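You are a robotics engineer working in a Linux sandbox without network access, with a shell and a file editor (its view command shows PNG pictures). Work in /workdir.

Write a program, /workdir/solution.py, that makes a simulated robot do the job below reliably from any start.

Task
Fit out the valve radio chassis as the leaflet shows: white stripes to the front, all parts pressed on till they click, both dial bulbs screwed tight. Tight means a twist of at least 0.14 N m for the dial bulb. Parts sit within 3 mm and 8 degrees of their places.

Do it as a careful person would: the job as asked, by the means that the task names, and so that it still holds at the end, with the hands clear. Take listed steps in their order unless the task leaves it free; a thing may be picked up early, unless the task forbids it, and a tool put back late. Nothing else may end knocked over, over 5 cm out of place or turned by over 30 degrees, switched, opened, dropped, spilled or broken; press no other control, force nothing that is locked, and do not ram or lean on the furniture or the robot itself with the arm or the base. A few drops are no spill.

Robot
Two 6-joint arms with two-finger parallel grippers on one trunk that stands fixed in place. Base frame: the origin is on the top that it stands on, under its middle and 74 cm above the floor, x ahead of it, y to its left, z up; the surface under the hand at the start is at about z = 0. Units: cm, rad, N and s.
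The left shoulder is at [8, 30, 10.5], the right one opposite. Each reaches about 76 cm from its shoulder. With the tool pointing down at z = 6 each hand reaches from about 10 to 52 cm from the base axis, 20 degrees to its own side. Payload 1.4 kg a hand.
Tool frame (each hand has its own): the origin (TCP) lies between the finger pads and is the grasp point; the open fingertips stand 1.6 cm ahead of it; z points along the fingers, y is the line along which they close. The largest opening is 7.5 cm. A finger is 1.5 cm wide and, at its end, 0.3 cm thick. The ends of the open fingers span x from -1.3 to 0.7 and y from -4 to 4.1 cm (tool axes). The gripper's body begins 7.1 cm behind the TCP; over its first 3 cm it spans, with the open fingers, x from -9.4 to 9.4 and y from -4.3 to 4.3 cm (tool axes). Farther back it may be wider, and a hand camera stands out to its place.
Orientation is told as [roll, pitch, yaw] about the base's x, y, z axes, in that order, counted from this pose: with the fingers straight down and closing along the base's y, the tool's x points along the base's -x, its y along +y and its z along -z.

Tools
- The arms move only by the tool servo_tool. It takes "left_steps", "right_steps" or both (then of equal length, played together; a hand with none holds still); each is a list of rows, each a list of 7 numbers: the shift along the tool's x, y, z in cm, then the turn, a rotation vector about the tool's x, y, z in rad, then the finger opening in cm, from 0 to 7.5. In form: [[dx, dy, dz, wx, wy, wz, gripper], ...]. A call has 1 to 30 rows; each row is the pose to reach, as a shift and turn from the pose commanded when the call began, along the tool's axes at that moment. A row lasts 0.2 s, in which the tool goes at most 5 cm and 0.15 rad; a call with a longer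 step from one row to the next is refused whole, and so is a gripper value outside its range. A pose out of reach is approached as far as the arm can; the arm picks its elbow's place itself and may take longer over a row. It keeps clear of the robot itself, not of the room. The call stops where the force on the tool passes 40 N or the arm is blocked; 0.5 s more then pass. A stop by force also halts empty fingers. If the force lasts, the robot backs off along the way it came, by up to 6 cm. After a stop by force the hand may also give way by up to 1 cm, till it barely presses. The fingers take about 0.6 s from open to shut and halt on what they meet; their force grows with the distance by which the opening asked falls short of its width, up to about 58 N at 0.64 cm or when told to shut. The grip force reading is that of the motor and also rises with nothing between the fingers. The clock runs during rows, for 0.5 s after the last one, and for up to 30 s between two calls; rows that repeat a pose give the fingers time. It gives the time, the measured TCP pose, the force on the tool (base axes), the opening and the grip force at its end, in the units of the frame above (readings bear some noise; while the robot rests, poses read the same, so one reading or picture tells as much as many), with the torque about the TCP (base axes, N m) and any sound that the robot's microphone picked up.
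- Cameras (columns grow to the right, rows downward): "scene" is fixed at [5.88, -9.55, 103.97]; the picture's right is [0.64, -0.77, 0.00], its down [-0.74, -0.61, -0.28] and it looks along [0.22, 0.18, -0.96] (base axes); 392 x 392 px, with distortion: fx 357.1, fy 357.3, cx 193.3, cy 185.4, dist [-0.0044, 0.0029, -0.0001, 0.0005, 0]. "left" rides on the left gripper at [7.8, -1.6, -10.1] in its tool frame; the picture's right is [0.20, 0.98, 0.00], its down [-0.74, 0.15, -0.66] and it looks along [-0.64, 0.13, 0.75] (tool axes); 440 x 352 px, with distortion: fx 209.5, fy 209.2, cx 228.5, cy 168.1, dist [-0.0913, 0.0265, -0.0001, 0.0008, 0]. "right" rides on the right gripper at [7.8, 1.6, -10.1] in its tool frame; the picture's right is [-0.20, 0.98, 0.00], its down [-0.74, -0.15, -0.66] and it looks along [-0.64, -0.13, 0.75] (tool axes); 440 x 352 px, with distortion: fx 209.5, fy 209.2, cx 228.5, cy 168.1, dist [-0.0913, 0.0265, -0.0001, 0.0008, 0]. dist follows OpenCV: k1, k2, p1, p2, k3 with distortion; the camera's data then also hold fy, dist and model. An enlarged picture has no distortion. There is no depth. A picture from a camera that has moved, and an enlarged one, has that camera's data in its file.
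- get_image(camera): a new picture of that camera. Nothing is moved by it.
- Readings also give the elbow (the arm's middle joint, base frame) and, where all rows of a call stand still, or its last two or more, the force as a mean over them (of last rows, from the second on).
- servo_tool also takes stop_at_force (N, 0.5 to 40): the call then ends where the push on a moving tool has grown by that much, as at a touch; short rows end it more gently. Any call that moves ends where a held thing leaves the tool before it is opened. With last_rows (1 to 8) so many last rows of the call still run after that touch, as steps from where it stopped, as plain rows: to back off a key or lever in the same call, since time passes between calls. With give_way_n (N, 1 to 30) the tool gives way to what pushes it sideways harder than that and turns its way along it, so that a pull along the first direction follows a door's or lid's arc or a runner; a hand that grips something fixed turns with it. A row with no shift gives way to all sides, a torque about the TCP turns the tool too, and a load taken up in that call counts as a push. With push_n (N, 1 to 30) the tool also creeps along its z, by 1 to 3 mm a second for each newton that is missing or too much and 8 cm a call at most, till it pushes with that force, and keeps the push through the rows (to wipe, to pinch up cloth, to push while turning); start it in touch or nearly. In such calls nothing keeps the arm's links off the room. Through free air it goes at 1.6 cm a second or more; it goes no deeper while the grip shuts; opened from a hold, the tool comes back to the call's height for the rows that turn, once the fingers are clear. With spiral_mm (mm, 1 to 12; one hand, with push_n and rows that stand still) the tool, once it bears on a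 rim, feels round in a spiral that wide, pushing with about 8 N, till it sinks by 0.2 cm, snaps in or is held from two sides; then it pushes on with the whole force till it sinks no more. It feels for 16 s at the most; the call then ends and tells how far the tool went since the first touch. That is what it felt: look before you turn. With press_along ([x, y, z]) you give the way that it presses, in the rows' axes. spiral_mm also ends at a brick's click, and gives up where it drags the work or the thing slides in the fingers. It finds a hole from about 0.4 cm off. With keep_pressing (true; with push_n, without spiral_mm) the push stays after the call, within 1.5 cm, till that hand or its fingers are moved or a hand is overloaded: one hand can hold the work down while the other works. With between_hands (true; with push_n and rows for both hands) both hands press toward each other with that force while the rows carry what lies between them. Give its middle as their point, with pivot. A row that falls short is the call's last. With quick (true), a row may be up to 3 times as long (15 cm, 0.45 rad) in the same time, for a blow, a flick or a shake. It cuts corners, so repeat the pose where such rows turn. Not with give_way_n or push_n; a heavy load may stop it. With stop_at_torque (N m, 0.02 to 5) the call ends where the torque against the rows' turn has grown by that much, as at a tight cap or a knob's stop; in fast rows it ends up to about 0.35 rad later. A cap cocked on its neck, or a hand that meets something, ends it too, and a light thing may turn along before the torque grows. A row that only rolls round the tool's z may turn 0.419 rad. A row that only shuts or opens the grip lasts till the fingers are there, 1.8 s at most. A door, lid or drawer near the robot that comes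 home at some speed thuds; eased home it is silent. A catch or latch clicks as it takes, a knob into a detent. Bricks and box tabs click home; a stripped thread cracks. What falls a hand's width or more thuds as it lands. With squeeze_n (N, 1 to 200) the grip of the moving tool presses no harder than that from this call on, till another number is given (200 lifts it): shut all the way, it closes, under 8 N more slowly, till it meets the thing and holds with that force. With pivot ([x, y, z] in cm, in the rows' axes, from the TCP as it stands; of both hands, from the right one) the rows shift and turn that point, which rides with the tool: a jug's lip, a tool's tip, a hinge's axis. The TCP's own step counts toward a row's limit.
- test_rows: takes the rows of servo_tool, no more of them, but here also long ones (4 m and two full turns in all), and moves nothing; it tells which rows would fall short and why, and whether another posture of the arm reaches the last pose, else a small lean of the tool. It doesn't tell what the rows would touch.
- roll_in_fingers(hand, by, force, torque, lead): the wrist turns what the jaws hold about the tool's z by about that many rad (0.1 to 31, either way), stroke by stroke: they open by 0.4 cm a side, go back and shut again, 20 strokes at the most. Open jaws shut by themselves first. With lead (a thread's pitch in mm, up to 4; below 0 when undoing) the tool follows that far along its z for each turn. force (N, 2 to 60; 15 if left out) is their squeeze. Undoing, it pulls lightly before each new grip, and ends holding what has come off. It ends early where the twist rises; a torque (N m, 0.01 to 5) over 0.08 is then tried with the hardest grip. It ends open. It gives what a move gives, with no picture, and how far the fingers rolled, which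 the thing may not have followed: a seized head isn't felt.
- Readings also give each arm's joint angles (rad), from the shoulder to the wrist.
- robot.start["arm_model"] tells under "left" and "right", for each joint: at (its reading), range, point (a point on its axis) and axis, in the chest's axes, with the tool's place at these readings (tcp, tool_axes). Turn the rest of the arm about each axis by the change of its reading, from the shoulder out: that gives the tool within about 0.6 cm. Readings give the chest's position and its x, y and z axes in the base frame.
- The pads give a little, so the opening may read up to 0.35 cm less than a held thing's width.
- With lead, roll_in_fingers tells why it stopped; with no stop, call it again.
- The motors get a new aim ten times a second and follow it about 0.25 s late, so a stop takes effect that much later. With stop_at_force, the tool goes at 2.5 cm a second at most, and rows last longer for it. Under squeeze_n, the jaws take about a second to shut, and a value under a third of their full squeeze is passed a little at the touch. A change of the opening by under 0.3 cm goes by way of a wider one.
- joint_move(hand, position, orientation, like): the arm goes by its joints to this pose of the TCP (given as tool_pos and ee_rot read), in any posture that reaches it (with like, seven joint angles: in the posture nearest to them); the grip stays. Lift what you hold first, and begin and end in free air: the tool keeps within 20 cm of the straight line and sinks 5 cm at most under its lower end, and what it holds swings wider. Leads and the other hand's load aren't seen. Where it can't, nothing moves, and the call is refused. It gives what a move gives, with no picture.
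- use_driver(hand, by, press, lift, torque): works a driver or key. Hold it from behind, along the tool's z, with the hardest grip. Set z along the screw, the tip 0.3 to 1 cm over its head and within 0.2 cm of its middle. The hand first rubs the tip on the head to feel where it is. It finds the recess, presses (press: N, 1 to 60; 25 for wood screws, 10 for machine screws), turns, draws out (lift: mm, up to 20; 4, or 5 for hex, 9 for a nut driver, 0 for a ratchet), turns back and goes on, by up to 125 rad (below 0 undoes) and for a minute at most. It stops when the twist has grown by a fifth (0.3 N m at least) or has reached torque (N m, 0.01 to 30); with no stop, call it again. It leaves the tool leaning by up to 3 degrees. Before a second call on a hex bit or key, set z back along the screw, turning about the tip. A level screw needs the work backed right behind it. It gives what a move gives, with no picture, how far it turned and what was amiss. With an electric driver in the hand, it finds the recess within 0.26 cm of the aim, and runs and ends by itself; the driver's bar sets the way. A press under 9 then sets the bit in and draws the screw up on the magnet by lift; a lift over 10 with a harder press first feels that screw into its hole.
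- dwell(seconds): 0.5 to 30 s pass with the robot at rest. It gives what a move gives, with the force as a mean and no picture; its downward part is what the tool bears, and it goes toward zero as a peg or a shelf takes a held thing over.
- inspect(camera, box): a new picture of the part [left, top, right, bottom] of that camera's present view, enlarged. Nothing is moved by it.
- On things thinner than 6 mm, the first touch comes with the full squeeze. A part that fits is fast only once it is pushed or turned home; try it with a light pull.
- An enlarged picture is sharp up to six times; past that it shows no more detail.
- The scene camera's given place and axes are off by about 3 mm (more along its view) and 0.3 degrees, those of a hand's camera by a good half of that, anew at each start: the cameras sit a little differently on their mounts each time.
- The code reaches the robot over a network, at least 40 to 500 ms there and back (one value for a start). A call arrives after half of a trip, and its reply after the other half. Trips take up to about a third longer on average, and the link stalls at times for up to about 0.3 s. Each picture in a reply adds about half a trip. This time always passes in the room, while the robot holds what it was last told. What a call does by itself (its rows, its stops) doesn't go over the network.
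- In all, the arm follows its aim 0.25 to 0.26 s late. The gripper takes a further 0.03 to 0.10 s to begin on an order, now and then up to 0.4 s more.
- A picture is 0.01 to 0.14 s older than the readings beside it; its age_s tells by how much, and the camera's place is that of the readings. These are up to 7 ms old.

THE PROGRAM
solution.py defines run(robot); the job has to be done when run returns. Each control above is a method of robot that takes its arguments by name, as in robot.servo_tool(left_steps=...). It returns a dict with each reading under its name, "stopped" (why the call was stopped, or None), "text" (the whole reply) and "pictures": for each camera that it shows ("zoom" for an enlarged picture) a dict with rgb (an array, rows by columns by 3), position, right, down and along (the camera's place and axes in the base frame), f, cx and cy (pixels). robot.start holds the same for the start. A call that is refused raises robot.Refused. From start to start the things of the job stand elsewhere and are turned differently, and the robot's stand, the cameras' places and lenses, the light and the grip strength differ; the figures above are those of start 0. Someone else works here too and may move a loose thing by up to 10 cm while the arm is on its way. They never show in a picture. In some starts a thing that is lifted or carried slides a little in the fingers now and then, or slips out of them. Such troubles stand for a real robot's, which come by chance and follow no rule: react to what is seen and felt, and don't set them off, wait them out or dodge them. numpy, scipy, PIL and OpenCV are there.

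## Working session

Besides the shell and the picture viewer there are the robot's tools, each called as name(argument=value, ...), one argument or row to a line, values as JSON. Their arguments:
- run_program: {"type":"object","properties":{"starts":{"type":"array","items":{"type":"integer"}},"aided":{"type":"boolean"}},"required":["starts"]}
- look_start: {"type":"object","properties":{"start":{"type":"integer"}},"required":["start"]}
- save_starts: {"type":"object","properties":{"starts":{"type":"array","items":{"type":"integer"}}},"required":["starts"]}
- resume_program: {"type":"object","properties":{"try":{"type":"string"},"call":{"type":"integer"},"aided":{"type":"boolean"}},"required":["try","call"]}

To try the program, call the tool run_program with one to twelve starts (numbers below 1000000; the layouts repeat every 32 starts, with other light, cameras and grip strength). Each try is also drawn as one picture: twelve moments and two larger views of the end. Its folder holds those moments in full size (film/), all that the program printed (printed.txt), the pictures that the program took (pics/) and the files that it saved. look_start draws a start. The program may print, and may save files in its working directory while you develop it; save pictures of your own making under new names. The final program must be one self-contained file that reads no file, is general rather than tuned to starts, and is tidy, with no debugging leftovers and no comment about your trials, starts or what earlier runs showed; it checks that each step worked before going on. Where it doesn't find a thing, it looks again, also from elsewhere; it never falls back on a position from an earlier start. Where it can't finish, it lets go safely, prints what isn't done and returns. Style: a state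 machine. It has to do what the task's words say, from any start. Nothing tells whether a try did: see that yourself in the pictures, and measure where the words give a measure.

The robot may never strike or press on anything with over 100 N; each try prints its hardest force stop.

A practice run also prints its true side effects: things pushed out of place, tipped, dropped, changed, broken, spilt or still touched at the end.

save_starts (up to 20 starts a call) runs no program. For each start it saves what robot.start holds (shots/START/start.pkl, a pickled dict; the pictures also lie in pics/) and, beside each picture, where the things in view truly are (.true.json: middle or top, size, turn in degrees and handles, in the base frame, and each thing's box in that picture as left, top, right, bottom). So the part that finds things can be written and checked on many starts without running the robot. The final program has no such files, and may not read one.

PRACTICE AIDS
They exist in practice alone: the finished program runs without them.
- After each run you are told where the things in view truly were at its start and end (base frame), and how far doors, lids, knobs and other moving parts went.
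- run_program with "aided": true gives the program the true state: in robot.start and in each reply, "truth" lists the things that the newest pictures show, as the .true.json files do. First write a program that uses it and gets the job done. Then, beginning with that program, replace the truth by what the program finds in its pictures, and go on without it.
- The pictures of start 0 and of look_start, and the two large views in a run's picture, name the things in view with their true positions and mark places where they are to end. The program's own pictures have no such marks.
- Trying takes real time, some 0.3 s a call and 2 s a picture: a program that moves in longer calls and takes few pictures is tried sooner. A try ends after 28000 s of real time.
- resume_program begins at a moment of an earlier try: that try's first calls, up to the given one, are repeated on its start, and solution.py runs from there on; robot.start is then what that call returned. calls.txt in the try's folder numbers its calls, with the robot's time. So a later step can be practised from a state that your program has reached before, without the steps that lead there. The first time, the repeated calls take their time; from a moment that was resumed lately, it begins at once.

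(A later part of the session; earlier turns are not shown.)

```bash
cd /workdir && cat src/f_bench.py src/g_plan.py
```

```text
# ---------------------------------------------------------------- what is known of the bench
TRUNK = [post_at(0, 0, 5.2, 0, 8), post_at(0, 0, 3.5, 0, 90), block_at((-70, -3, 0), (0, 3, 90))]
ARM_PLATES = [block_at(base - (4.0, 10.0, 0), base + (4.0, 10.0, 0.4)) for base in ARM_BASE.values()]
# As seen from the chassis: the room's corner, and what lies on either side of the kit.
WALLS = [block_at((42, -120, 0), (60, 120, 120)), block_at((-100, -130, 0), (60, -92, 120))]
OTHER_WORK = [block_at((-16, -110, 0), (20, -51, 6)), block_at((-25, 38, 0), (42, 90, 10))]
ROBOT_SOLIDS = Solids([hull_planes(np.vstack([r * circle(8) + (x, y, z) for z in (0, top)]))
                       for x, y, r, top in ((0, 0, 5.2, 8), (0, 0, 2.5, 90), (6, 30, 4.5, 14), (6, -30, 4.5, 14))])


class Thing:
    def __init__(self, kind, T):
        self.kind, self.T, self.misses, self.snags = kind, T, 0, 0
        self.fitted = self.handled = self.stripe_seen = False

    def middle(self):
        return apply(self.T, self.kind.middle)

    def upright(self):
        return self.T[2, 2] > 0.8

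    def ends(self):
        return apply(self.T, [(0, 0, -self.kind.tail), (0, 0, self.kind.top)])


class Bench:
    def __init__(self):
        self.chassis, self.furniture, self.parts, self.surveyed = None, [], [], False
        self.mistakes, self.dropped = [], set()

    def things(self, skip=None):
        return [thing for thing in self.furniture + self.parts if thing is not skip]

    def bulk(self, skip=None):
        bulk = TRUNK + ARM_PLATES + [piece for thing in self.things(skip) for piece in placed(thing.kind.bulk, thing.T)]
        if not self.surveyed:
            bulk.append(block_at((-40, -120, -20), (90, 120, 13)))
        if self.chassis is None:
            return bulk + [block_at((50, -120, 0), (90, 120, 30)), block_at((-70, -120, 0), (90, -50, 120))]
        if not self.furniture:
            bulk += [piece for kind in FURNITURE for piece in placed(kind.bulk, self.chassis @ kind.usual)]
        return bulk + placed(CHASSIS_BULK + WALLS + OTHER_WORK, self.chassis)

    def solids(self, skip=None, chassis=True):
        solids = ROBOT_SOLIDS + CHASSIS.solids.at(self.chassis) if chassis and self.chassis is not None else ROBOT_SOLIDS
        return Solids(solids.bodies + [body for thing in self.things(skip) for body in thing.kind.shape.solids.at(thing.T).bodies])

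    def level(self, points, rim=0.0):
        """The height of the ground at these points, with the tops taken so much wider than they are."""
        heights = np.zeros(len(points))
        for T, (length, width, z) in [(self.chassis, (10.4, 16.4, DECK))] + [(f.T, f.kind.top) for f in self.furniture if f.kind.top]:
            heights[(np.abs(apply(inv(T), points)[:, :2]) < (length + rim, width + rim)).all(1)] = z
        return heights

    def within(self, points):
        """Whether points lie on the part of the mat where the kit is laid out."""
        x, y = apply(inv(self.chassis), points)[:, :2].T
        return (points[:, 0] > -9) & (x < 41) & (y > -53) & (y < 37)

    def cells(self, step):
        """Points all over the open bench."""
        cells = apply(self.chassis, grid(-40, 40, -51, 38, step, 1.0))
        cells[:, 2] += self.level(cells)
        taken = Room(TRUNK + [post_at(*base[:2], 6.0, 0, 14) for base in ARM_BASE.values()]
                     + [piece for f in FURNITURE[:2] for piece in placed([block_at((0, -21, 0), (30, 21, 9))], self.chassis @ f.usual)])
        return cells[self.within(cells) & (taken.clearance(np.c_[cells, np.zeros(len(cells))]) > 0)]

    def holes_for(self, kind):
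        """The poses that such parts have in the holes where they are kept."""
        plank, places, _ = USUAL[kind]
        poses = [thing.T @ pose(p=(x, y, BOARD_TOP)) for thing in self.furniture if thing.kind is plank for x, y in places]
        return np.reshape(poses, (-1, 4, 4))

    def free_for(self, kind, poses):
        """Whether such a part could be at these poses: nothing else is there, nor was it looked for there in vain."""
        bulk = TRUNK + placed(CHASSIS_BULK, self.chassis) + [piece for other in self.things() for piece in placed(other.kind.bulk, other.T)]
        bulk += [post_at(x, y, 1.5, 0, 20) for other, (x, y, _) in self.mistakes if other is kind]
        return Room(bulk).clearance(moved_balls(poses, np.array([(0, 0, kind.top / 2, 0.0)])))[:, 0] > 0.3

    def plank_under(self, kind, T):
        """The plank in whose holes a part sits at this pose, if it does."""
        sits = T[2, 2] > 0.8 and abs(T[2, 3] - BOARD_TOP) < 0.6
        return next((thing for thing in self.furniture if sits and thing.kind is kind.holes[0]), None)

    def shift(self, thing, T, but=None):
        """Takes a thing to be at a new pose, and with a plank the loose parts on it."""
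        for part in self.parts if thing.kind in (BOARD, RACK) else []:
            if part is not but and not part.fitted and (np.abs(apply(inv(thing.T), part.middle())[:2]) < thing.kind.top[:2]).all():
                part.T = T @ inv(thing.T) @ part.T
        thing.T = T

    def missing(self, kind):
        return KIT.count(kind) - sum(part.kind is kind for part in self.parts)


# ---------------------------------------------------------------- finding things in pictures
def seek_chassis(view):
    """The best match for the chassis anywhere before the robot."""
    places = grid(12, 44, -44, 60, 8)
    places = places[view.shows(places + DECK * EZ)]
    if not len(places):
        return Fit(np.eye(4))
    scale = view.focal[0] / np.linalg.norm(places - view.camera[:3, 3], axis=1).mean()
    guesses = [pose(rot_z(yaw), place) for place in places for yaw in (-0.15, -0.05, 0.05, 0.15)]
    fit = search_shape(CHASSIS, guesses, view, spread((9, 9, 0.3), (0.01, 0.01, 0.2)), np.clip(5 * scale, 15, 35), level=DECK, tries=6)
    fit.T = pose(rot_z(np.arctan2(fit.T[1, 0], fit.T[0, 0])), fit.T[:3, 3] * (1, 1, 0))
    return fit


def seek_furniture(kind, views, bench):
    """Where a piece of furniture stands: first by its colours, then by its edges."""
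    T, rng, blockers = bench.chassis @ kind.usual, np.random.default_rng(0), bench.solids()
    seen = [view.spot_matches(kind.shape.spots, T[None], blockers)[1].sum() for view in views]
    views = [views[k] for k in np.argsort(seen)[::-1][:8]]
    spots = kind.shape.spots
    swapped = np.c_[spots[:, :6], spots[0, 6:] + MAT - spots[:, 6:]]
    for size in (4.0, 3.0, 2.0, 1.0, 0.5):
        steps = np.vstack([np.zeros(3), size * rng.normal(size=(250, 3))])
        poses = T @ pose(rot_z(0.02 * steps[:, 2]), steps * (1, 1, 0))
        matches, weights = np.concatenate([view.spot_matches(spots, poses, Solids()) for view in views], -1)
        matches -= np.hstack([view.spot_matches(swapped, poses)[0] for view in views])
        T = poses[np.argmax((matches * weights).sum(1) / (weights.sum(1) + 10))]
    return fit_shape(kind.shape, T, views, spread((0.7, 0.7, 0.01), (0.001, 0.001, 0.02)), (8, 5, 3, 2), blockers, count=200).T


def white_balance(views, bench):
    """The gains at which one camera shows the mat in its usual colour."""
    cells, blockers = bench.cells(2), bench.solids()
    cells = cells[bench.level(cells) == 0] * (1, 1, 0)
    colours = np.vstack([sample(view.rgb, view.project(cells)[0][None])[0][view.shows(cells, 4, blockers)] for view in views])
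    return exposure(MAT) / exposure(np.median(colours, 0)) if len(colours) > 30 else np.ones(3)


def hunches(kind, view, bench, blockers, rests):
    """Poses at which a picture has the colours of such a part: for each of a few places, the likeliest ways to lie."""
    pixels = 2.0 * np.argwhere(view.paint(kind.colour)[::2, ::2] > 0.45)[:, ::-1]
    poses = [np.zeros((0, 4, 4))]
    for level, upright in rests if len(pixels) else []:
        rest = kind.rests(upright)
        height = level + apply(rest[0], kind.middle)[2]
        points = np.unique(np.rint(view.on_level(pixels, height) / 0.5), axis=0) * 0.5 * (1, 1, 0) + height * EZ
        points = points[bench.within(points)]
        points = points[(bench.level(points, 0.5) == min(level, DECK)) | (bench.level(points, -0.5) == min(level, DECK))]
        points = points[::len(points) // 1500 + 1]
        points = points[view.shows(points, 4, blockers)]
        points = points[::len(points) * len(rest) // 5000 + 1] * (1, 1, 0) + level * EZ
        poses.append(shifted(rest, points[:, None]).reshape(-1, 4, 4))
    poses, chosen = np.concatenate(poses), []
    if len(poses):
        scores = colour_share(kind, poses, [view])
        centres = apply(poses, kind.middle)[:, 0]
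        for _ in range(KIT.count(kind) + 4):
            near = np.flatnonzero((np.linalg.norm(centres - centres[np.argmax(scores)], axis=1) < 3.0) & (scores > 0.2))
            order = near[np.argsort(-scores[near])]
            chosen += list(poses[order[np.sort(np.unique(poses[order, 2, 3].round(2), return_index=True)[1])[:4]]])
            scores[near] = 0
    return chosen


def colour_share(kind, poses, views, blockers=None):
    """For each pose: how far the pictures have the part's colours there, and others round about."""
    total, seen = 0.0, 1.0
    size = np.hypot(kind.radius, max(kind.middle[2], kind.top - kind.middle[2])) + 0.5
    for view in views:
        matches, weights = view.spot_matches(kind.shape.spots, poses, blockers)
        centres, depth = view.project(apply(poses, kind.middle)[:, 0])
        ring = centres[:, None] + (size * view.focal[0] / np.maximum(depth, 1))[:, None, None] * circle(12)[:, :2]
        halo = sample(view.paint(kind.colour), ring).mean(1, keepdims=True)
        total, seen = total + ((matches - 0.7 * halo) * weights).sum(1), seen + weights.sum(1)
    return total / seen


def resting(T, shift, tilt=0.02):
    """The covariance of a part that rests on something, known to so many centimetres."""
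    turn = 0.3 * shift if abs(T[2, 2]) < 0.9 else 0.6 * shift
    return spread((shift, shift, 0.1 + 3 * tilt), (tilt, tilt, turn))


def unlikely(kind, T):
    """Whether such a part seldom rests in this way."""
    return T[2, 2] < 0.8 and (abs(T[2, 0]) < 0.8 if kind in BLOCKS else LIES[0] not in USUAL[kind][2])


def swivelled(T, middle):
    """A pose turned about the upright through a point: first the half circle about it, then the other."""
    return shifted(np.roll(TURNS, 6, 0) @ shifted(T, -middle), middle)


def appraise(kind, fit, view, blockers, least=0.0):
    """Makes a fit's score count the part's colours too; tells what share of it is in sight."""
    spots = kind.shape.spots
    (matches, weights), facing = view.spot_matches(spots, fit.T[None], blockers), view.facing(spots, fit.T[None])
    # A block's sides take on the colour of what it stands on, so its upper face may speak for it.
    upper = weights * (spots[:, 3:6] @ fit.T[2, :3] > 0.7) * (spots[:, 6:] == kind.colour).all(1) * (kind in BLOCKS)
    fit.score *= np.clip(1.3 * max((matches * w).sum() / (w.sum() + 0.3) for w in (weights, upper)), least, 1.0)
    return weights.sum() / (facing[facing > 0.2].sum() + 1e-6)


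def best_turn(kind, T, view, blockers):
    """The pose of a lying part, turned the way that a picture bears out best."""
    middle = apply(T, kind.middle)
    reach = 0.8 * view.focal[0] / np.linalg.norm(view.camera[:3, 3] - middle)
    fits = [search_shape(kind.shape, group, view, resting(T, 0.5), reach, blockers, level=middle[2], tries=1, count=150)
            for group in np.split(swivelled(T, middle), 6)]
    for fit in fits:
        appraise(kind, fit, view, blockers)
    return max(fits, key=lambda fit: fit.score).T


def confirm(kind, T, views, blockers):
    """Fits a part to the pictures that show it best, and scores how far they bear it out."""
    middle = apply(T, kind.middle)
    views = [view for view in views if view.shows(middle[None], 12, blockers)[0]]
    views = sorted(views, key=lambda view: np.linalg.norm(view.camera[:3, 3] - middle) ** 2 / (view.camera[2, 3] - middle[2]))
    if views and T[2, 2] < 0.8:
        T = best_turn(kind, T, views[0], blockers)
    steps, weights, scores = [np.zeros(6)], [0.3], [1e-3]
    for view in views[:3]:
        fit = fit_shape(kind.shape, T, [view], resting(T, 0.5, 0.02 if T[2, 2] > 0.9 else 0.06), (5, 3, 2), blockers, count=150)
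        weights.append(appraise(kind, fit, view, blockers, 0.4 * (fit.score > 0.45 and kind not in LOOKALIKES)) ** 2)
        steps.append(difference(fit.T, T))
        scores.append(fit.score)
        if sum(weights) > 1.4 and max(scores) < 0.05:
            break
    return Fit(nudged(T, np.average(steps, 0, np.multiply(weights, np.square(scores)))), score=np.average(scores, 0, weights))


def candidates(kind, views, bench, anywhere):
    """Fits of a kind of part to the pictures, where such parts are usually laid out or anywhere."""
    blockers, holes, rests = bench.solids(), list(bench.holes_for(kind)), USUAL[kind][2]
    if anywhere:
        levels = (0.0, BOARD_TOP, DECK, SOCKET_TOP) if kind in bench.dropped else (0.0, BOARD_TOP)
        stands = kind.stands or (kind in BLOCKS and kind in bench.dropped)
        rests = [(level, upright) for level in levels for upright in (True, False)[not stands or level == SOCKET_TOP:]]
        rests += [(TRANSFORMER_TOP, False)] * (kind in BLOCKS)
    guesses = np.array(holes + [T for view in views for T in hunches(kind, view, bench, blockers, rests)]).reshape(-1, 4, 4)
    if not len(guesses):
        return []
    shares, middles = colour_share(kind, guesses, views, blockers), apply(guesses, kind.middle)[:, 0]
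    shares[:len(holes)] += 0.1 if rests else 1.0
    shares[~bench.free_for(kind, guesses)] = -1
    found, wanted = [], bench.missing(kind)
    while shares.max() > 0.05 and len(found) < wanted + 4 and sum(fit.score > 0.3 for fit in found) < wanted:
        near = np.flatnonzero(np.linalg.norm(middles - middles[np.argmax(shares)], axis=1) < 3.0)
        tried = []
        for k in near[np.argsort(-shares[near])]:
            if k >= len(holes) and len(tried) < 4 and all(np.abs(guesses[k, 2, 2:] - T[2, 2:]).max() > 0.3 for T in tried):
                tried.append(guesses[k])
        fits = [confirm(kind, T, views, blockers) for T in [*guesses[near[near < len(holes)]], *tried]]
        for fit in fits:
            fit.score = fit.score * (0.72 if unlikely(kind, fit.T) else 1) + (0 if rests else 0.15)
        found.append(max(fits, key=lambda fit: fit.score))
        shares[near] = -1
    return found


def seek_parts(views, bench, anywhere=False):
    """Adds to the bench the missing parts that the pictures show: first the plain cases, then those that are left."""
    for least in (0.33, 0.2) if anywhere else (0.33, 0.14):
        found = [(kind, fit) for kind in filter(bench.missing, KINDS) for fit in candidates(kind, views, bench, anywhere)]
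        for kind, fit in sorted(found, key=lambda pair: -pair[1].score):
            if fit.score > least and bench.missing(kind) and bench.free_for(kind, fit.T[None])[0]:
< truncated lines 265-290 >
...clearance(np.r_[apply(fit.T, kind.top / 2 * EZ), kind.lying[2, 3]]) < -0.45:
                fit.score *= 0.6
        return max(fits, key=Fit.merit)

    same = [at_depths(T, view)] if part.upright() else np.split(swivelled(T, part.middle()), 2)
    fit = best(same, 0.02)
    if fit.score < 0.3 or unlikely(kind, T):
        balls = moved_balls(T, kind.balls)
        ground = max(bench.level(part.middle()[None])[0], (balls[:, 2] - balls[:, 3]).min())
        stances = (False, True)[:1 + (kind in bench.dropped)] if kind in BLOCKS else (not part.upright(),)
        ways = [kind.rests(upright) for upright in stances]
        others = [group for way in ways for group in np.array_split(way, max(len(way) // 12, 1))]
        other = best(same + [shifted(group, part.middle() * (1, 1, 0) + ground * EZ) for group in others], 0.2)
        fit = other if other.merit() > 1.2 * fit.merit() or unlikely(kind, T) else fit
    return fit


def pins_side(T, view, blockers):
    """Where a picture shows a block's pins: 1 if where they are thought to be, -1 if at its other end, 0 if it doesn't tell."""
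    if abs(unit(view.camera[:3, 3] - T[:3, 3]) @ T[:3, 2]) > 0.85:
        return 0
    here, there = (fit_shape(BLOCK_PINS, U, [view], spread(0.07, 0.02), (5, 3, 2), blockers, count=100).score for U in (T, T @ BLOCK_FLIP))
    return int(here > max(2 * there, 0.12)) - int(there > max(2 * here, 0.25))


def stripe_turn(part, view, blockers):
    """By how much the stripe of a standing part is turned from where it is thought to be; None if it doesn't show."""
    turns = np.arange(120) * np.pi / 60
    poses, spots = part.T @ pose(rot_z(turns)), part.kind.stripe
    points = apply(poses, spots[:, :3])
    seen = view.shows(points.reshape(-1, 3), 4, blockers).reshape(len(turns), -1) & (view.facing(spots, poses) > 0.2)
    white = (sample(view.rgb, view.project(points)[0]) * view.gain ** 0.7).min(-1)
    steps = white - np.maximum(np.roll(white, 7, 0), np.roll(white, -7, 0))
    votes = np.where(seen.sum(1) >= 2, np.where(seen, steps, np.inf).min(1), 0)
    votes = sum(np.roll(votes, k) for k in (-1, 0, 1)) / 3
    return turns[np.argmax(votes)] if votes.max() > 30 else None


# ---------------------------------------------------------------- how to take a part to its seat
LEANS = np.radians([0, 10, 20, 30, 40, 44, 48, 55, 70, 90, 110, 130, 138])
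FINGER_PLAY, STOP_COST = 0.9, 1.5
SLACK = np.r_[np.full(TIP_BALLS, 0.12), np.full(2 * len(FINGER_BALLS) - TIP_BALLS, 0.25), np.full(len(BODY_BALLS) + 9, 0.6), 0.15]


class Grips:
    """Tool poses on a kind of part. The exact ones come first; the rough ones only serve to fetch it from where it lies."""

    def __init__(self, kind):
        ways = [(lean, height, back) for lean in np.r_[LEANS, -LEANS[1:]] for height in kind.heights for back in kind.backs]
        count, period = len(kind.widths), len(kind.widths) // kind.turns
        way, azimuth = np.divmod(np.arange(len(ways) * count), count)
        lean, height, back = np.array(ways)[way].T
        exact = pose(rot_z(azimuth * 2 * np.pi / count) @ rot_y(-lean) @ TOOL_DOWN, np.outer(height, EZ)) @ pose(p=np.outer(-back, EZ))
        rough, widths, openings, costs = self.rough(kind)
        self.exact = np.arange(len(exact))
        self.tools = np.concatenate([exact, rough])
        self.pinches = np.r_[np.outer(height, EZ), rough[:, :3, 3]]
        self.widths = np.r_[kind.widths[azimuth], widths]
        self.openings = np.r_[kind.widths[azimuth] + FINGER_PLAY, openings]
        self.costs = np.r_[0.3 * (back - kind.backs[0]), costs]
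        # Grips that the part's symmetry makes alike share a key.
        self.keys = np.r_[way * period + azimuth % period, len(ways) * period + np.arange(len(rough))]

    @staticmethod
    def rough(kind, count=15000):
        rng = np.random.default_rng(0)
        centres, across, widths = (np.array(column)[np.arange(count) % len(column)] for column in zip(*kind.pinches))
        across = across * rng.choice([-1, 1], (count, 1))
        tilt, skew, cant, side = rng.uniform(-1, 1, (4, count)) * [[1.0], [0.45], [0.4], [0.3]]
        back, play = rng.uniform(0.3, 1.35, count), rng.uniform(0.5, np.minimum(7.4 - widths, 2.0))
        # Some come steeply from one side with the very fingertips, for a round part at the end of the arm's reach.
        flat = (across[:, 2] != 0) | (kind.turns == 2)
        steep = ~flat & (rng.random(count) < 0.4)
        cant = np.where(steep, 0.5 * np.sign(cant) + 0.6 * cant, np.where(flat, 0.37, 1) * cant)
        tilt, back = np.where(steep, [0.4 * tilt, 0.87 + 0.35 * back], [tilt, back])
        upright = np.stack([np.cross(across, EX), across, np.tile(EX, (count, 1))], -1)
        R = upright @ rot(np.outer(cant, EX)) @ rot_z(skew) @ rot_y(tilt)
        tools = pose(R, centres) @ pose(p=np.c_[np.zeros(count), side, -back])
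        own = Room(placed(kind.bulk, pose(p=20 * EZ)))
        gaps = own.clearance(moved_balls(shifted(tools, 20 * EZ), fingers_at(widths + play))).min(-1)
        costs = 0.6 + 1.5 * np.abs(skew) + 0.4 * back + np.exp(-np.maximum(gaps, 0) / 0.2) + 2 * (widths > 5) + 3 * steep
        return (column[gaps > 0.12] for column in (tools, widths, widths + play, costs))


grips_on = lru_cache(None)(Grips)


class Holds:
    """All the ways in which the hands can hold a part at some places with some of its grips, each with its cost."""

    def __init__(self, kind, places, among, rise, rooms, push=0.0):
        grips = grips_on(kind)
        ups = places[:, 2, :3].astype(np.float32)
        sideways, upward = (ups @ grips.tools[among, :3, axis].T.astype(np.float32) for axis in (1, 2))
        level = (np.abs(sideways) < 0.2) | (among >= len(grips.exact))
        free_below = (places[:, 2, 3:] > SOCKET_TOP) | (len(places) == 1)
        pairs = np.argwhere(level & (upward < np.where(free_below, -0.05, -0.55)))
        found = [np.zeros((0, 10))]
        for number, (arm, room) in enumerate(rooms.items()):
            for chunk in np.array_split(pairs, 1 + len(pairs) // 3000):
                place, grip = chunk[:, 0], among[chunk[:, 1]]
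                tools = places[place] @ grips.tools[grip]
                near = inverse(arm.side, tools)[1] > -0.2
                place, grip, tools = place[near], grip[near], tools[near]
                q, margin = arm.solve(tools)
                margin = np.minimum(margin, arm.solve(shifted(tools, rise * EZ))[1])
                place, grip, tools, q, margin = (column[margin > 0.025] for column in (place, grip, tools, q, margin))
                gaps = arm.clearance(room, q, grips.openings[grip], T=shifted(tools, -0.015 * push * EZ)) - SLACK
                if push:
                    gaps[:, -1] = np.minimum(gaps[:, -1], arm.guard(q + arm.give(q, places[place, :3, 3], push)))
                gap = gaps.min(-1)
                cost = (grips.costs[grip] + 0.9 * np.arccos(np.minimum(-tools[:, 2, 2], 1)) + 2 * np.abs(tools[:, 2, 1])
                        + 0.3 * np.abs(q[:, 4]) + 0.08 * np.abs(q[:, 5]) + np.exp(-margin / 0.08) + np.exp(-np.maximum(gap, -1) / 0.25)
                        + 4 * np.exp(-np.maximum(gaps[:, -1], -1) / 0.6) + arm.shyness(q)
                        + (3 if push else 2) * np.exp((0.5 - np.maximum(q[:, 2], 0.4)) / 0.18))
                found.append(np.c_[place, grip, np.full(len(q), number), cost, q][gap > -0.25])
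        found = np.vstack(found)
        self.place, self.grip, self.arm = found[:, :3].T.astype(int)
        self.places, self.cost, self.q = places, found[:, 3], found[:, 4:]
        self.key, self.key_count = 2 * grips.keys[self.grip] + self.arm, 2 * grips.keys.max() + 2

    def least_by_key(self, costs):
        least = np.full(self.key_count, np.inf)
        np.minimum.at(least, self.key, costs)
        return least

    def least_by_place(self, costs):
        least = np.full(len(self.places), np.inf)
        np.minimum.at(least, self.place, costs)
        return least


def free_spots(part, bench, count=14):
    """Open places on the mat, handy for both arms if may be."""
    cells = bench.cells(2.5)
    size = max(part.kind.radius, (part.kind.top + part.kind.tail) / 2) + 1.5
    inside = (apply(inv(bench.chassis), cells)[:, 1] < 34 - size) & (cells[:, 0] > size - 2) & (np.linalg.norm(cells, axis=1) > 14)
    cells = cells[inside & (bench.level(cells) == 0)] * (1, 1, 0)
    around = cells[:, None] + np.vstack([share * size * circle(12) for share in (0, 0.5, 1)]) + 1.2 * EZ
    cells = cells[Room(bench.bulk(part)).clearance(np.dstack([around, np.zeros(around.shape[:2])])).min(1) > 0.9]
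    reach = np.array([np.linalg.norm(cells - base, axis=1) for base in ARM_BASE.values()])
    costs, spots = np.abs(reach - 34).min(0) + 0.3 * np.clip(reach.max(0) - 45, 0, 15), []
    while len(spots) < count and np.isfinite(costs.min(initial=np.inf)):
        spots.append(cells[np.argmin(costs)])
        costs[np.linalg.norm(cells - spots[-1], axis=1) < 5.5] = np.inf
    return np.array(spots).reshape(-1, 3)


def resting_places(part, bench, lying):
    """Poses in which the part can be put down, and for each the plank in whose holes it then sits, if any."""
    kind, spots, room = part.kind, free_spots(part, bench)[:, None], Room(bench.bulk(part))
    turns = pose(rot_z(np.arange(6) * np.pi / 3))[:6 if kind.turns == 1 else 1]
    places = list(shifted(kind.rests(True) @ turns, spots).reshape(-1, 4, 4)) if kind.stands else []
    if lying:
        places += list(shifted(kind.rests(False), spots).reshape(-1, 4, 4))
    if kind in BLOCKS or lying and len(spots) < 6:
        # A part that lies high can be taken from low down, and so be stood up with less lean.
        size = (kind.top + kind.tail) / 2 + 0.9
        around = np.c_[np.vstack([share * size * circle(12) + EZ for share in (0, 0.5, 1)]), np.zeros(36)]
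        tops = [apply(thing.T, grid(-12, 12, 0, 0, 6, BOARD_TOP)) for thing in bench.furniture if thing.kind.top]
        for spot in np.vstack(tops + [apply(bench.chassis, (7.4, -13.0, TRANSFORMER_TOP))] * (kind in BLOCKS)):
            if room.clearance(np.r_[spot + 4 * EZ, 3.5]) > 0 and room.clearance(around + np.r_[spot, 0]).min() > 0.5:
                places += list(shifted(kind.rests(False), spot))
    planks = [None] * len(places)
    footprint = np.c_[np.vstack([share * kind.radius * circle(8) + 1.4 * EZ for share in (0.3, 1)]), np.zeros(16)]
    for plank in (thing for thing in bench.furniture if thing.kind is kind.holes[0]):
        for T in plank.T @ pose(p=[(x, y, BOARD_TOP) for x, y in kind.holes[1]]):
            if room.clearance(moved_balls(T, footprint)).min() > 0.3:
                places, planks = places + list(T @ turns), planks + [plank] * len(turns)
    return np.array(places).reshape(-1, 4, 4), planks


class Plan:
    """Ways to take a part to its seat, at once or by putting it down between grips; with no seat, out of the way."""

    def __init__(self, part, seat, bench, rooms):
        self.part, self.seat, self.bench, self.rooms, self.arms = part, seat, bench, rooms, list(rooms)
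        kind = part.kind
        self.grips = grips_on(kind)
        among = self.grips.exact if part.upright() else np.arange(len(self.grips.tools))
        self.starts = Holds(kind, part.T[None], among, kind.lift, rooms)
        seats = np.reshape([] if seat is None else seat, (-1, 4, 4))
        self.seats = Holds(kind, seats, self.grips.exact, kind.rise + 0.4, rooms, 0.7 * kind.push)
        self.stops, self.planks, self.stop_costs = None, [], None
        self.direct = bool(kind.stripe is None or part.stripe_seen)
        self.finishing = self.seats.least_by_key(self.seats.cost)
        self.costs = self.starts.cost + (self.finishing[self.starts.key] if self.direct else np.inf)
        if len(self.costs) and self.costs.min() > 3.5:
            self.costs = np.minimum(self.costs, self.starts.cost + self.weigh_stops()[self.starts.key])
        self.cost = self.costs.min(initial=np.inf)

    def weigh_stops(self):
        """For each way of holding: the least cost of going on by way of a stop."""
        kind, (places, self.planks) = self.part.kind, resting_places(self.part, self.bench, not self.part.upright())
        among = np.union1d(self.grips.exact, self.starts.grip[np.argsort(self.starts.cost)[:30]])
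        stops = self.stops = Holds(kind, places, among, kind.lift, self.rooms)
        direct = (places[stops.place, 2, 2] > 0.7) | (kind.stripe is None)
        stopping = np.full(stops.key_count, np.inf)
        for _ in range(3):
            onward = np.minimum(np.where(direct, self.finishing[stops.key], np.inf), stopping[stops.key])
            value = stops.least_by_place(stops.cost + onward) if self.seat is not None else self.nuisance(places)
            self.stop_costs = stops.cost + STOP_COST + value[stops.place]
            stopping = stops.least_by_key(self.stop_costs)
        return stopping

    def nuisance(self, places):
        """How much the part would still be in the way at these places."""
        return 20 * np.exp(-np.linalg.norm(places[:, :2, 3] - self.part.T[:2, 3], axis=1) / 4) + 2 * (places[:, 2, 2] < 0.7)

    def picks(self):
        """The best ways to take hold of the part, unlike one another: arm and number of the grip."""
        starts, costs = self.starts, self.costs.copy()
        for _ in range(min(np.isfinite(costs).sum(), 30)):
            k = np.argmin(costs)
            if costs[k] > self.cost + 3:
                return
            yield self.arms[starts.arm[k]], starts.grip[k]
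            costs += 0.7 * kinship(starts.q, starts.q[k], 0.3) * (starts.arm == starts.arm[k])
            costs[k] = np.inf

    def goals(self, arm, grip):
        """The best poses to take the part to in this grip; each with whether it is the seat, and with its plank."""
        key, offers = 2 * self.grips.keys[grip] + self.arms.index(arm), []
        for holds in [self.seats] * self.direct + [self.stops] * (self.stops is not None):
            seated = holds is self.seats
            costs = holds.cost if seated else self.stop_costs
            for k in np.flatnonzero((holds.key == key) & np.isfinite(costs)):
                T = holds.places[holds.place[k]] @ self.grips.tools[holds.grip[k]] @ inv(self.grips.tools[grip])
                shyness = arm.shyness(arm.solve(T @ self.grips.tools[grip])[0]) if arm.troubles else 0
                offers.append((costs[k] + shyness, T, seated, None if seated else self.planks[holds.place[k]]))
        return [offer[1:] for offer in sorted(offers, key=lambda offer: offer[0])[:12]]

    def refuges(self, arm, grip):
        """Poses in which the part can be put down in this grip, whatever may come next; told as goals are."""
        kind = self.part.kind
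        places, planks = resting_places(self.part, self.bench, LIES[0] in USUAL[kind][2])
        holds = Holds(kind, places, np.array([grip]), kind.lift, {arm: self.rooms[arm]})
        for k in holds.place[np.argsort(holds.cost)[:6]]:
            yield places[k], False, planks[k]
```

```bash
cd /workdir && sed -n 1,380p src/h_job.py
```

```text
# ---------------------------------------------------------------- the job
class State(Enum):
    (FIND_CHASSIS, CALIBRATE, SURVEY, SEARCH, CHOOSE, INSPECT, PLAN, APPROACH, GRIP, CARRY, SET_DOWN, INSERT, PRESS, RELEASE,
     SCREW, CHECK, RECOVER, PUT_BY, REVIEW, FINISH, DONE) = range(21)


MOST_TRIES, MOST_MISHAPS, AWKWARD = 12, 60, 12
BULB_PINCH, BULB_SQUEEZE, BULB_TIGHT = 1.1, 45, 0.15
PUSH_STEP = 2.7


class Task:
    """One place on the chassis that has to be filled."""

    def __init__(self, kind, place):
        self.kind, self.place, self.tries, self.presses, self.part = kind, place, 0, 0, None
        self.tight = self.done = False


def upward(points):
    return np.c_[points, np.tile(EZ, (len(points), 1))]


class Fitter:
    """The state machine. Each state is the method of its name, and returns the state that comes next."""

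    def __init__(self, robot):
        self.robot, self.bench = robot, Bench()
        self.arms = [Arm(robot, side) for side in ("left", "right")]
        self.tasks = [Task(kind, place) for step in STEPS for kind, place in step]
        self.arm, self.views, self.mishaps, self.lost_at = self.arms[0], [], 0, None
        self.task = self.part = self.course = self.grip_number = self.origin = None
        self.hold = self.first_hold = self.held_width = None
        self.goal = self.plank = self.posture = None
        self.setbacks = 0
        self.seated = self.in_the_way = self.reviewed = False

    def run(self):
        state = State.FIND_CHASSIS
        while state is not State.DONE:
            try:
                state = getattr(self, state.name.lower())()
            except (Mishap, self.robot.Refused) as mishap:
                print(f"{state.name.lower()}: {mishap}")
                self.mishaps += 1
                state = State.DONE if state is State.FINISH else State.RECOVER if self.mishaps < MOST_MISHAPS + 5 else State.FINISH
        for task in self.tasks:
            if not task.done:
                print(f"Not done: the {task.kind.name} at {task.place[:2]} on the chassis.")

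    # getting about
    def other(self, arm):
        return self.arms[arm is self.arms[0]]

    def room(self, arm, skip=None):
        other = self.other(arm)
        return Room(self.bench.bulk(skip) + other.bulk(other.parking))

    def plan_for(self, part, seat):
        return Plan(part, seat, self.bench, {arm: self.room(arm, part) for arm in self.arms})

    def travel(self, arm, goal, room, load=NO_LOAD):
        """Moves an arm along a clear way; tells whether there was one."""
        way = route(arm, room, goal, arm.width, load)
        if way is not None:
            self.arm = arm
            arm.follow(*way)
            if not arm.aim_known or np.abs(arm.aim - arm.joints).max() > 0.028:
                arm.renew_aim()
        return way is not None

    def park(self, arm):
        other = self.other(arm)
        return arm.parked() or self.travel(arm, arm.parking, Room(self.bench.bulk() + other.bulk(other.joints)))

    def go(self, arm, goal):
        return self.park(self.other(arm)) and self.travel(arm, goal, self.room(arm))

    def look_out(self, arms, spots, needs, near, skip=None):
        """Takes a camera to where it best shows the spots that need looking at. Tells how well it shows each."""
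        offers, solids = [], self.bench.solids(skip)
        for arm in arms:
            ease = arm.novelty * (1 if self.other(arm).parked() else 0.6)
            ease = ease / (1 + 0.1 * np.linalg.norm((arm.lookouts - arm.joints) * JOINT_COSTS, axis=1))
            worth = np.concatenate([arm.sight(q, spots, near) @ needs for q in np.array_split(arm.lookouts, 1 + len(spots) // 80)])
            best = np.argsort(-worth * ease)[:300]
            best = best[arm.clearance(self.room(arm), arm.lookouts[best], 7.5).min(1) > 1.6][:10 + 1500 // len(spots)]
            eyes = (arm.hand(arm.lookouts[best]) @ CAMERA_MOUNT[arm.side])[:, :3, 3]
            for k, eye, seen in zip(best, eyes, arm.sight(arm.lookouts[best], spots, near)):
                seen[seen > 0] *= ~solids.hide(eye, spots[seen > 0, :3] + 0.2 * spots[seen > 0, 3:6])
                offers.append((seen @ needs * ease[k], arm, arm.lookouts[k], seen))
        for _, arm, q, seen in sorted(offers, key=lambda offer: -offer[0])[:6]:
            arm.novelty *= 1 - 0.8 * kinship(arm.lookouts, q, 0.7)
            if self.go(arm, q):
                return seen
        raise Mishap("no way to a place to look from")

    def come_down(self, q, opening):
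        """Lowers the open hand around a thing, and stops if it lands on something."""
        arm = self.arm
        rungs = way_out(arm, self.room(arm), q, opening)[0][::-1]
        arm.follow(rungs[:1], 0.4, opening, rest=1)
        arm.settle(arm.hand(rungs[0]), within=0.15, tries=2)
        if arm.miss(rungs[0], arm.hand()[:3, 3])[0] > 0.8:
            raise Mishap("the hand doesn't get over the thing")
        halts = sorted({0, *range(max(len(rungs) - 4, 0), len(rungs))})
        for first, last in zip(halts, halts[1:]):
            arm.glide(dense(rungs[first:last + 1], 0.018), 0.22)
            if arm.hand()[2, 3] > arm.hand(rungs[last])[2, 3] + 0.9:
                raise Mishap("the hand met something on its way down")
        arm.settle(arm.hand(q), tries=3, free=False)
        if arm.hand()[2, 3] > arm.hand(q)[2, 3] + 0.4:
            raise Mishap("the hand doesn't get all the way down")

    def rise(self, count):
        """Raises the hand by a few rungs, if the robot lets it."""
        rungs = ladder(self.arm, self.arm.joints, np.zeros(3))[:count + 1]
        if self.arm.barred_on(rungs) is None:
            self.arm.follow(rungs, 0.2)

    def let_go(self, opening):
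        """Opens the hand a little, raises it clear and opens it wide."""
        arm = self.arm
        arm.follow([arm.joints], 0.2)
        arm.grip(opening)
        self.hold = None
        rungs = way_out(arm, self.room(arm), arm.joints, opening)[0]
        if arm.barred_on(rungs) is None:
            arm.glide(dense(rungs, 0.01), 0.22)
        elif not self.park(arm):
            raise Mishap("the hand can't be raised")
        arm.grip(7.5)
        if not arm.aim_known:
            arm.renew_aim()

    # seeing
    def take_in(self, shape, fit, T, view, blockers, own=np.zeros((6, 6))):
        """Shares out between a thing's pose and the hand's what a picture shows them to be off. Gives the thing's pose."""
        arm = self.arm
        if fit.surprise > 3:
            arm.distrust(min(0.01 * fit.surprise ** 2, 0.5))
        fit = fit_shape(shape, fit.T, [view], arm.uncertainty(T[:3, 3]) + own, (3, 2), blockers, T)
        T = arm.learn(fit, T, own)
        arm.aimed(view)
        return T

    def balance_colours(self):
        """Sets each camera's gains by as much of the mat as is known to lie open."""
        for arm in self.arms:
            arm.gain[:] = white_balance([view for owner, view in self.views if owner is arm], self.bench)
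        for _, view in self.views:
            view.shades = None

    def blockers(self, skip=None, chassis=True):
        if self.hold is not None:
            self.part.T = self.arm.hand() @ self.hold
        return self.bench.solids(skip, chassis)

    def sight_chassis(self, view, reach=40):
        """Learns from the chassis in a picture where the hand truly is; tells whether it was seen."""
        T, blockers = self.bench.chassis, self.blockers(chassis=False)
        fit = search_shape(CHASSIS, [T], view, 3 * self.arm.uncertainty(T[:3, 3]), reach, blockers, T)
        fit.surprise *= np.sqrt(3)
        seen = fit.score > 0.3 and fit.count > 100 and fit.surprise < 30 * fit.score - 5
        if seen:
            self.take_in(CHASSIS, fit, T, view, blockers)
        return seen

    def follow_chassis(self):
        """Looks whether the chassis has been moved, and with it what is fitted; tells whether it was seen."""
        view, old = self.arm.look(), self.bench.chassis
        if self.sight_chassis(view, 50):
            return True
        guesses = [old @ pose(rot_z(turn), place) for place in grid(-10, 10, -10, 10, 5) for turn in (-0.2, -0.07, 0.07, 0.2)]
        own, blockers = spread((9, 9, 0.01), (0.001, 0.001, 0.3)), self.part.kind.shape.solids.at(self.part.T)
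        fit = search_shape(CHASSIS, guesses, view, own + self.arm.uncertainty(old[:3, 3]), 35, blockers, level=DECK, tries=8)
        if fit.score > 0.3 and fit.merit() > 3.7 and fit.count > 60:
            self.bench.chassis = self.take_in(CHASSIS, fit, old, view, blockers, own)
            for part in self.bench.parts:
                part.T = self.bench.chassis @ inv(old) @ part.T if part.fitted else part.T
        return self.bench.chassis is not old

    def sight_thing(self, thing, view, own, reach, guess=None, least=0.0):
        """Finds a part or a plank near where it is thought to be, or near a guess; tells whether it was seen."""
        shape, blockers = thing.kind.shape, self.blockers(thing)
        prior = 2 * self.arm.uncertainty(thing.T[:3, 3]) + own
        pixels = min(reach * view.focal[0] / np.linalg.norm(thing.T[:3, 3] - view.camera[:3, 3]), 90)
        guesses = at_depths(thing.T if guess is None else guess, view)
        fit = search_shape(shape, guesses, view, prior, pixels, blockers, thing.T, tries=5, count=300)
        seen = fit.score > max(least, 0.22) and fit.count > 40 and fit.surprise < 7
        if seen:
            self.bench.shift(thing, self.take_in(shape, fit, thing.T, view, blockers, own))
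        return seen

    def sight_resting(self, view, former, score):
        """Settles the pose of a part just found with such a score. It keeps its former height if the picture bears that out."""
        part, found = self.part, self.part.T
        rise, ray = part.middle()[2] - apply(former, part.kind.middle)[2], unit(part.middle() - view.camera[:3, 3])
        if abs(rise) < 1.2 and abs(abs(found[2, 2]) - abs(former[2, 2])) < 0.12:
            part.T = shifted(found, -rise * ray / min(ray[2], -0.5))
            if self.sight_thing(part, view, resting(part.T, 1.0), 0.3, found, 0.88 * score):
                return True
            part.T = found
        return self.sight_thing(part, view, resting(found, 1.0), 0.3)

    def follow_planks(self, view):
        """Looks whether the planks in a picture have shifted."""
        own = spread((4, 4, 0.02), (0.002, 0.002, 0.15))
        for plank in (thing for thing in self.bench.furniture if thing.kind.top):
            shape, old, blockers, doubt = plank.kind.shape, plank.T, self.blockers(plank), self.arm.uncertainty(plank.T[:3, 3])
            stay = fit_shape(shape, old, [view], doubt + 0.01 * own, (8, 5, 3, 2), blockers, count=250)
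            if stay.count > 40 and stay.score < 0.35:
                reach = min(7 * view.focal[0] / np.linalg.norm(old[:3, 3] - view.camera[:3, 3]), 70)
                guesses = old @ pose(rot_z(0.07 * np.arange(-4, 5)))
                fit = search_shape(shape, guesses, view, doubt + own, reach, blockers, old, BOARD_TOP, 4, 250)
                if fit.score > max(0.46, stay.score + 0.2) and fit.merit() > 5:
                    self.bench.shift(plank, self.take_in(shape, fit, old, view, blockers, own))

    def refresh(self, view, point):
        """Corrects the places of the loose things about a point."""
        for thing in self.bench.things(self.part):
            if not thing.fitted and Room(placed(thing.kind.bulk, shifted(thing.T, 30 * EZ))).clearance(np.r_[point + 30 * EZ, 0], 12) < 11:
                prior = spread((0.6, 0.6, 0.02), (0.002, 0.002, 0.01 if thing in self.bench.furniture or thing.upright() else 0.1))
                fit = fit_shape(thing.kind.shape, thing.T, [view], prior, (9, 6, 4, 3, 2), self.blockers(thing), count=200)
                if fit.score > 0.25 and fit.count > 40:
                    self.bench.shift(thing, fit.T, self.part)

    def sight_load(self, view):
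        """Sees how the part sits in the fingers, which may not be as it did."""
        kind, hand, blockers = self.part.kind, self.arm.hand(), self.blockers(self.part)
        T = hand @ self.first_hold
        about = lever(T[:3, 3] - hand[:3, 3])
        firm = about @ spread((0.15, 0.15, 0.15), (0.015, 0.03, 0.015), hand[:3, :3]) @ about.T + spread(0, (0, 0, 0.04), T[:3, :3])
        fit = fit_shape(kind.shape, hand @ self.hold, [view], firm, (10, 6, 4, 3, 2), blockers, T, 300)
        if fit.score < 0.3 or fit.surprise > 3.5:
            guesses = [hand @ pose(rot_y(turn)) @ self.hold for turn in (0, -0.15, 0.15, -0.3, 0.3, -0.5, 0.5)]
            guesses += list(at_depths(guesses[0], view)[1:])
            slid = search_shape(kind.shape, guesses, view, 25 * firm, 60, blockers, T, tries=6, count=300)
            if slid.score > max(fit.score + 0.05, 0.2):
                fit, self.first_hold = slid, inv(hand) @ slid.T
        if fit.score > 0.15:
            self.hold = inv(hand) @ fit.T

    def sight_goal(self):
        """Looks at the held part and at where it is to go."""
        arm, kind = self.arm, self.part.kind
        if not self.holding():
            raise Mishap(f"the {kind.name} has slipped out")
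        points = np.vstack([apply(arm.hand() @ self.hold, [(0, 0, -kind.tail), (0, 0, min(kind.top, 4))]), self.target()[:3, 3]])
        view = arm.look(points, 3.8 if self.seated else 6.5)
        if self.plank:
            seen = self.sight_thing(self.plank, view, spread((0.4, 0.4, 0.02), (0.002, 0.002, 0.015)), 1.5)
        elif self.seated:
            seen = self.sight_chassis(view) or self.follow_chassis()
        else:
            seen = self.target()[2, 3] < DECK or self.sight_chassis(view) or self.sight_chassis(arm.look())
        self.sight_load(arm.aimed(view))
        if kind in BLOCKS and self.setbacks < 2 and pins_side(arm.hand() @ self.hold, view, self.blockers(self.part)) < 0:
            self.hold, self.first_hold, self.origin = (T @ BLOCK_FLIP for T in (self.hold, self.first_hold, self.origin))
            self.setbacks = 2
            raise Mishap(f"the {kind.name} is held the wrong way round")
        return seen

    def shown(self, arm, postures, part):
        """What share of a part its neighbours leave in the camera's sight from each posture."""
        points, solids = apply(part.T, part.kind.shape.spots[:, :3]), self.bench.solids(part)
        points[:, 2] = np.maximum(points[:, 2], part.middle()[2])
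        return np.array([1 - solids.hide(eye, points).mean() for eye in (arm.hand(postures) @ CAMERA_MOUNT[arm.side])[:, :3, 3]])

    def forget_part(self, near):
        """The part is not where it was thought to be."""
        self.bench.parts.remove(self.part)
        if self.part.handled:
            self.bench.dropped.add(self.part.kind)
        self.part, self.hold, self.lost_at = None, None, near
        return State.SEARCH

    # moving what is held
    def holding(self):
        return self.hold is not None and abs(self.arm.width - self.held_width) < 0.8

    def seat(self):
        return self.bench.chassis @ pose(p=self.task.place)

    def entered(self):
        """Whether the part stands in its seat the right way round, home or not."""
        kind, off = self.part.kind, difference(self.part.T, self.seat())
        askew = abs(np.sin(off[5] * kind.turns / 2)) > 0.1 and kind.turns < AZIMUTHS
        return np.hypot(*off[:2]) < 0.4 and np.hypot(*off[3:5]) < 0.15 and off[2] < kind.entry - 0.3 and not askew

    def base(self):
        return self.plank.T if self.plank else self.bench.chassis if self.seated else np.eye(4)

    def target(self, height=0.0):
        return shifted(self.base() @ self.goal, height * EZ)

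    def height(self):
        """How far the held part is above its goal."""
        return (self.arm.hand() @ self.hold)[2, 3] - self.target()[2, 3]

    def lower(self, height, speed=0.1, push=0.0):
        arm = self.arm
        path = arm.solve(blend(arm.hand(), self.target(height) @ inv(self.hold), np.linspace(0, 1, 7)))[0]
        arm.glide(path, speed, push, self.target()[:3, 3], rest=1)

    def align(self, height):
        arm, tip = self.arm, apply(self.target(height), -self.part.kind.tail * EZ)
        if arm.solve(self.target(height) @ inv(self.hold))[1] < -0.02:
            raise Mishap(f"the place for the {self.part.kind.name} is out of reach")
        self.lower(height)
        arm.settle(self.target(height) @ inv(self.hold), tip, 0.05)
        if np.linalg.norm(apply(arm.hand() @ self.hold, -self.part.kind.tail * EZ)[:2] - tip[:2]) > 0.5:
            raise Mishap(f"the {self.part.kind.name} can't be brought over its place")

    def stir(self, height, radius):
        """Feels for the holes in a circle while pressing lightly."""
        phase = np.linspace(0, 4 * np.pi, 29)
        swell = np.minimum(np.minimum(phase, phase[::-1]) / 2, 1)
        turns = 0.4 * radius * swell * np.sin(1.5 * phase) * (self.part.kind.turns < AZIMUTHS)
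        shifts = radius * swell[:, None] * rot_z(phase)[:, :, 0]
        path = self.arm.solve(self.target(height) @ pose(rot_z(turns), shifts) @ inv(self.hold))[0]
        self.arm.trace(path, 1.5, self.target()[:3, 3])

    def strokes(self, pinch):
        """The ways to turn a bulb, the best first: an arm and its tool's poses along one stroke."""
        turns, offers = np.arange(-2 * np.pi, 2 * np.pi, 0.1), []
        for arm in self.arms:
            for lean in (0, 0.25, -0.25, 0.5, -0.5):
                tools = pose(rot_z(-turns) @ rot_y(lean) @ TOOL_DOWN, pinch) @ pose(p=-1.15 * EZ)
                q, margin = arm.solve(tools)
                gaps = arm.clearance(self.room(arm, self.part), q, 2.6)
                free = (margin > 0.04) & (gaps.min(-1) > 0.3) & (gaps[:, -1] > 1.1) & (gaps[:, TIP_BALLS:].min(-1) > 0.7)
                for run in np.split(np.arange(len(turns)), np.flatnonzero(np.diff(free)) + 1):
                    if free[run[0]] and len(run) > 5:
                        stroke = run[max(len(run) - 30, 0) // 2:][:30]
                        worth = np.log(len(stroke)) + 0.25 * (arm is self.arm) - 2.5 * abs(lean) - 0.3 * arm.shyness(q[stroke[0]])
                        offers.append((worth, arm, tools[stroke]))
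        return [offer[1:] for offer in sorted(offers, key=lambda offer: -offer[0])]

    # the states
    def find_chassis(self):
        for arm in self.arms:
            self.park(arm)
        fit = seek_chassis(View(self.robot.get_image(camera="scene")["pictures"]["scene"]))
        spots = upward(grid(15, 40, -30, 55, 4, DECK))
        needs = np.ones(len(spots))
        for _ in range(8):
            if fit.score > 0.38 and fit.count > 150:
                self.bench.chassis = fit.T
                return State.CALIBRATE
            needs *= 1 - 0.8 * self.look_out(self.arms, spots, needs, 35)
            fit = seek_chassis(self.arm.look())
        return State.FINISH

    def calibrate(self):
        spots, self.views = upward(apply(self.bench.chassis, grid(-8, 8, -14, 14, 4, SOCKET_TOP))), []
        for arm in self.arms:
            nears = [30, 20, 15]
            for _ in range(6):
                if nears:
                    self.look_out([arm], spots, np.ones(len(spots)), nears[0])
                    view = arm.look()
                    if self.sight_chassis(view, 70 if len(nears) == 3 else 50):
                        self.views.append((arm, view))
                        nears.pop(0)
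            if len(nears) == 3:
                raise Mishap(f"the {arm.side} hand doesn't see the chassis")
        return State.SURVEY

    def survey(self):
        bench = self.bench
        spots = upward(bench.cells(3))
        needs = np.ones(len(spots))
        for _ in range(13):
            needs *= 1 - 0.85 * self.look_out(self.arms, spots, needs, 32)
            self.views.append((self.arm, self.arm.look()))
            self.sight_chassis(self.views[-1][1])
            self.views[-1][1].maps = None
```

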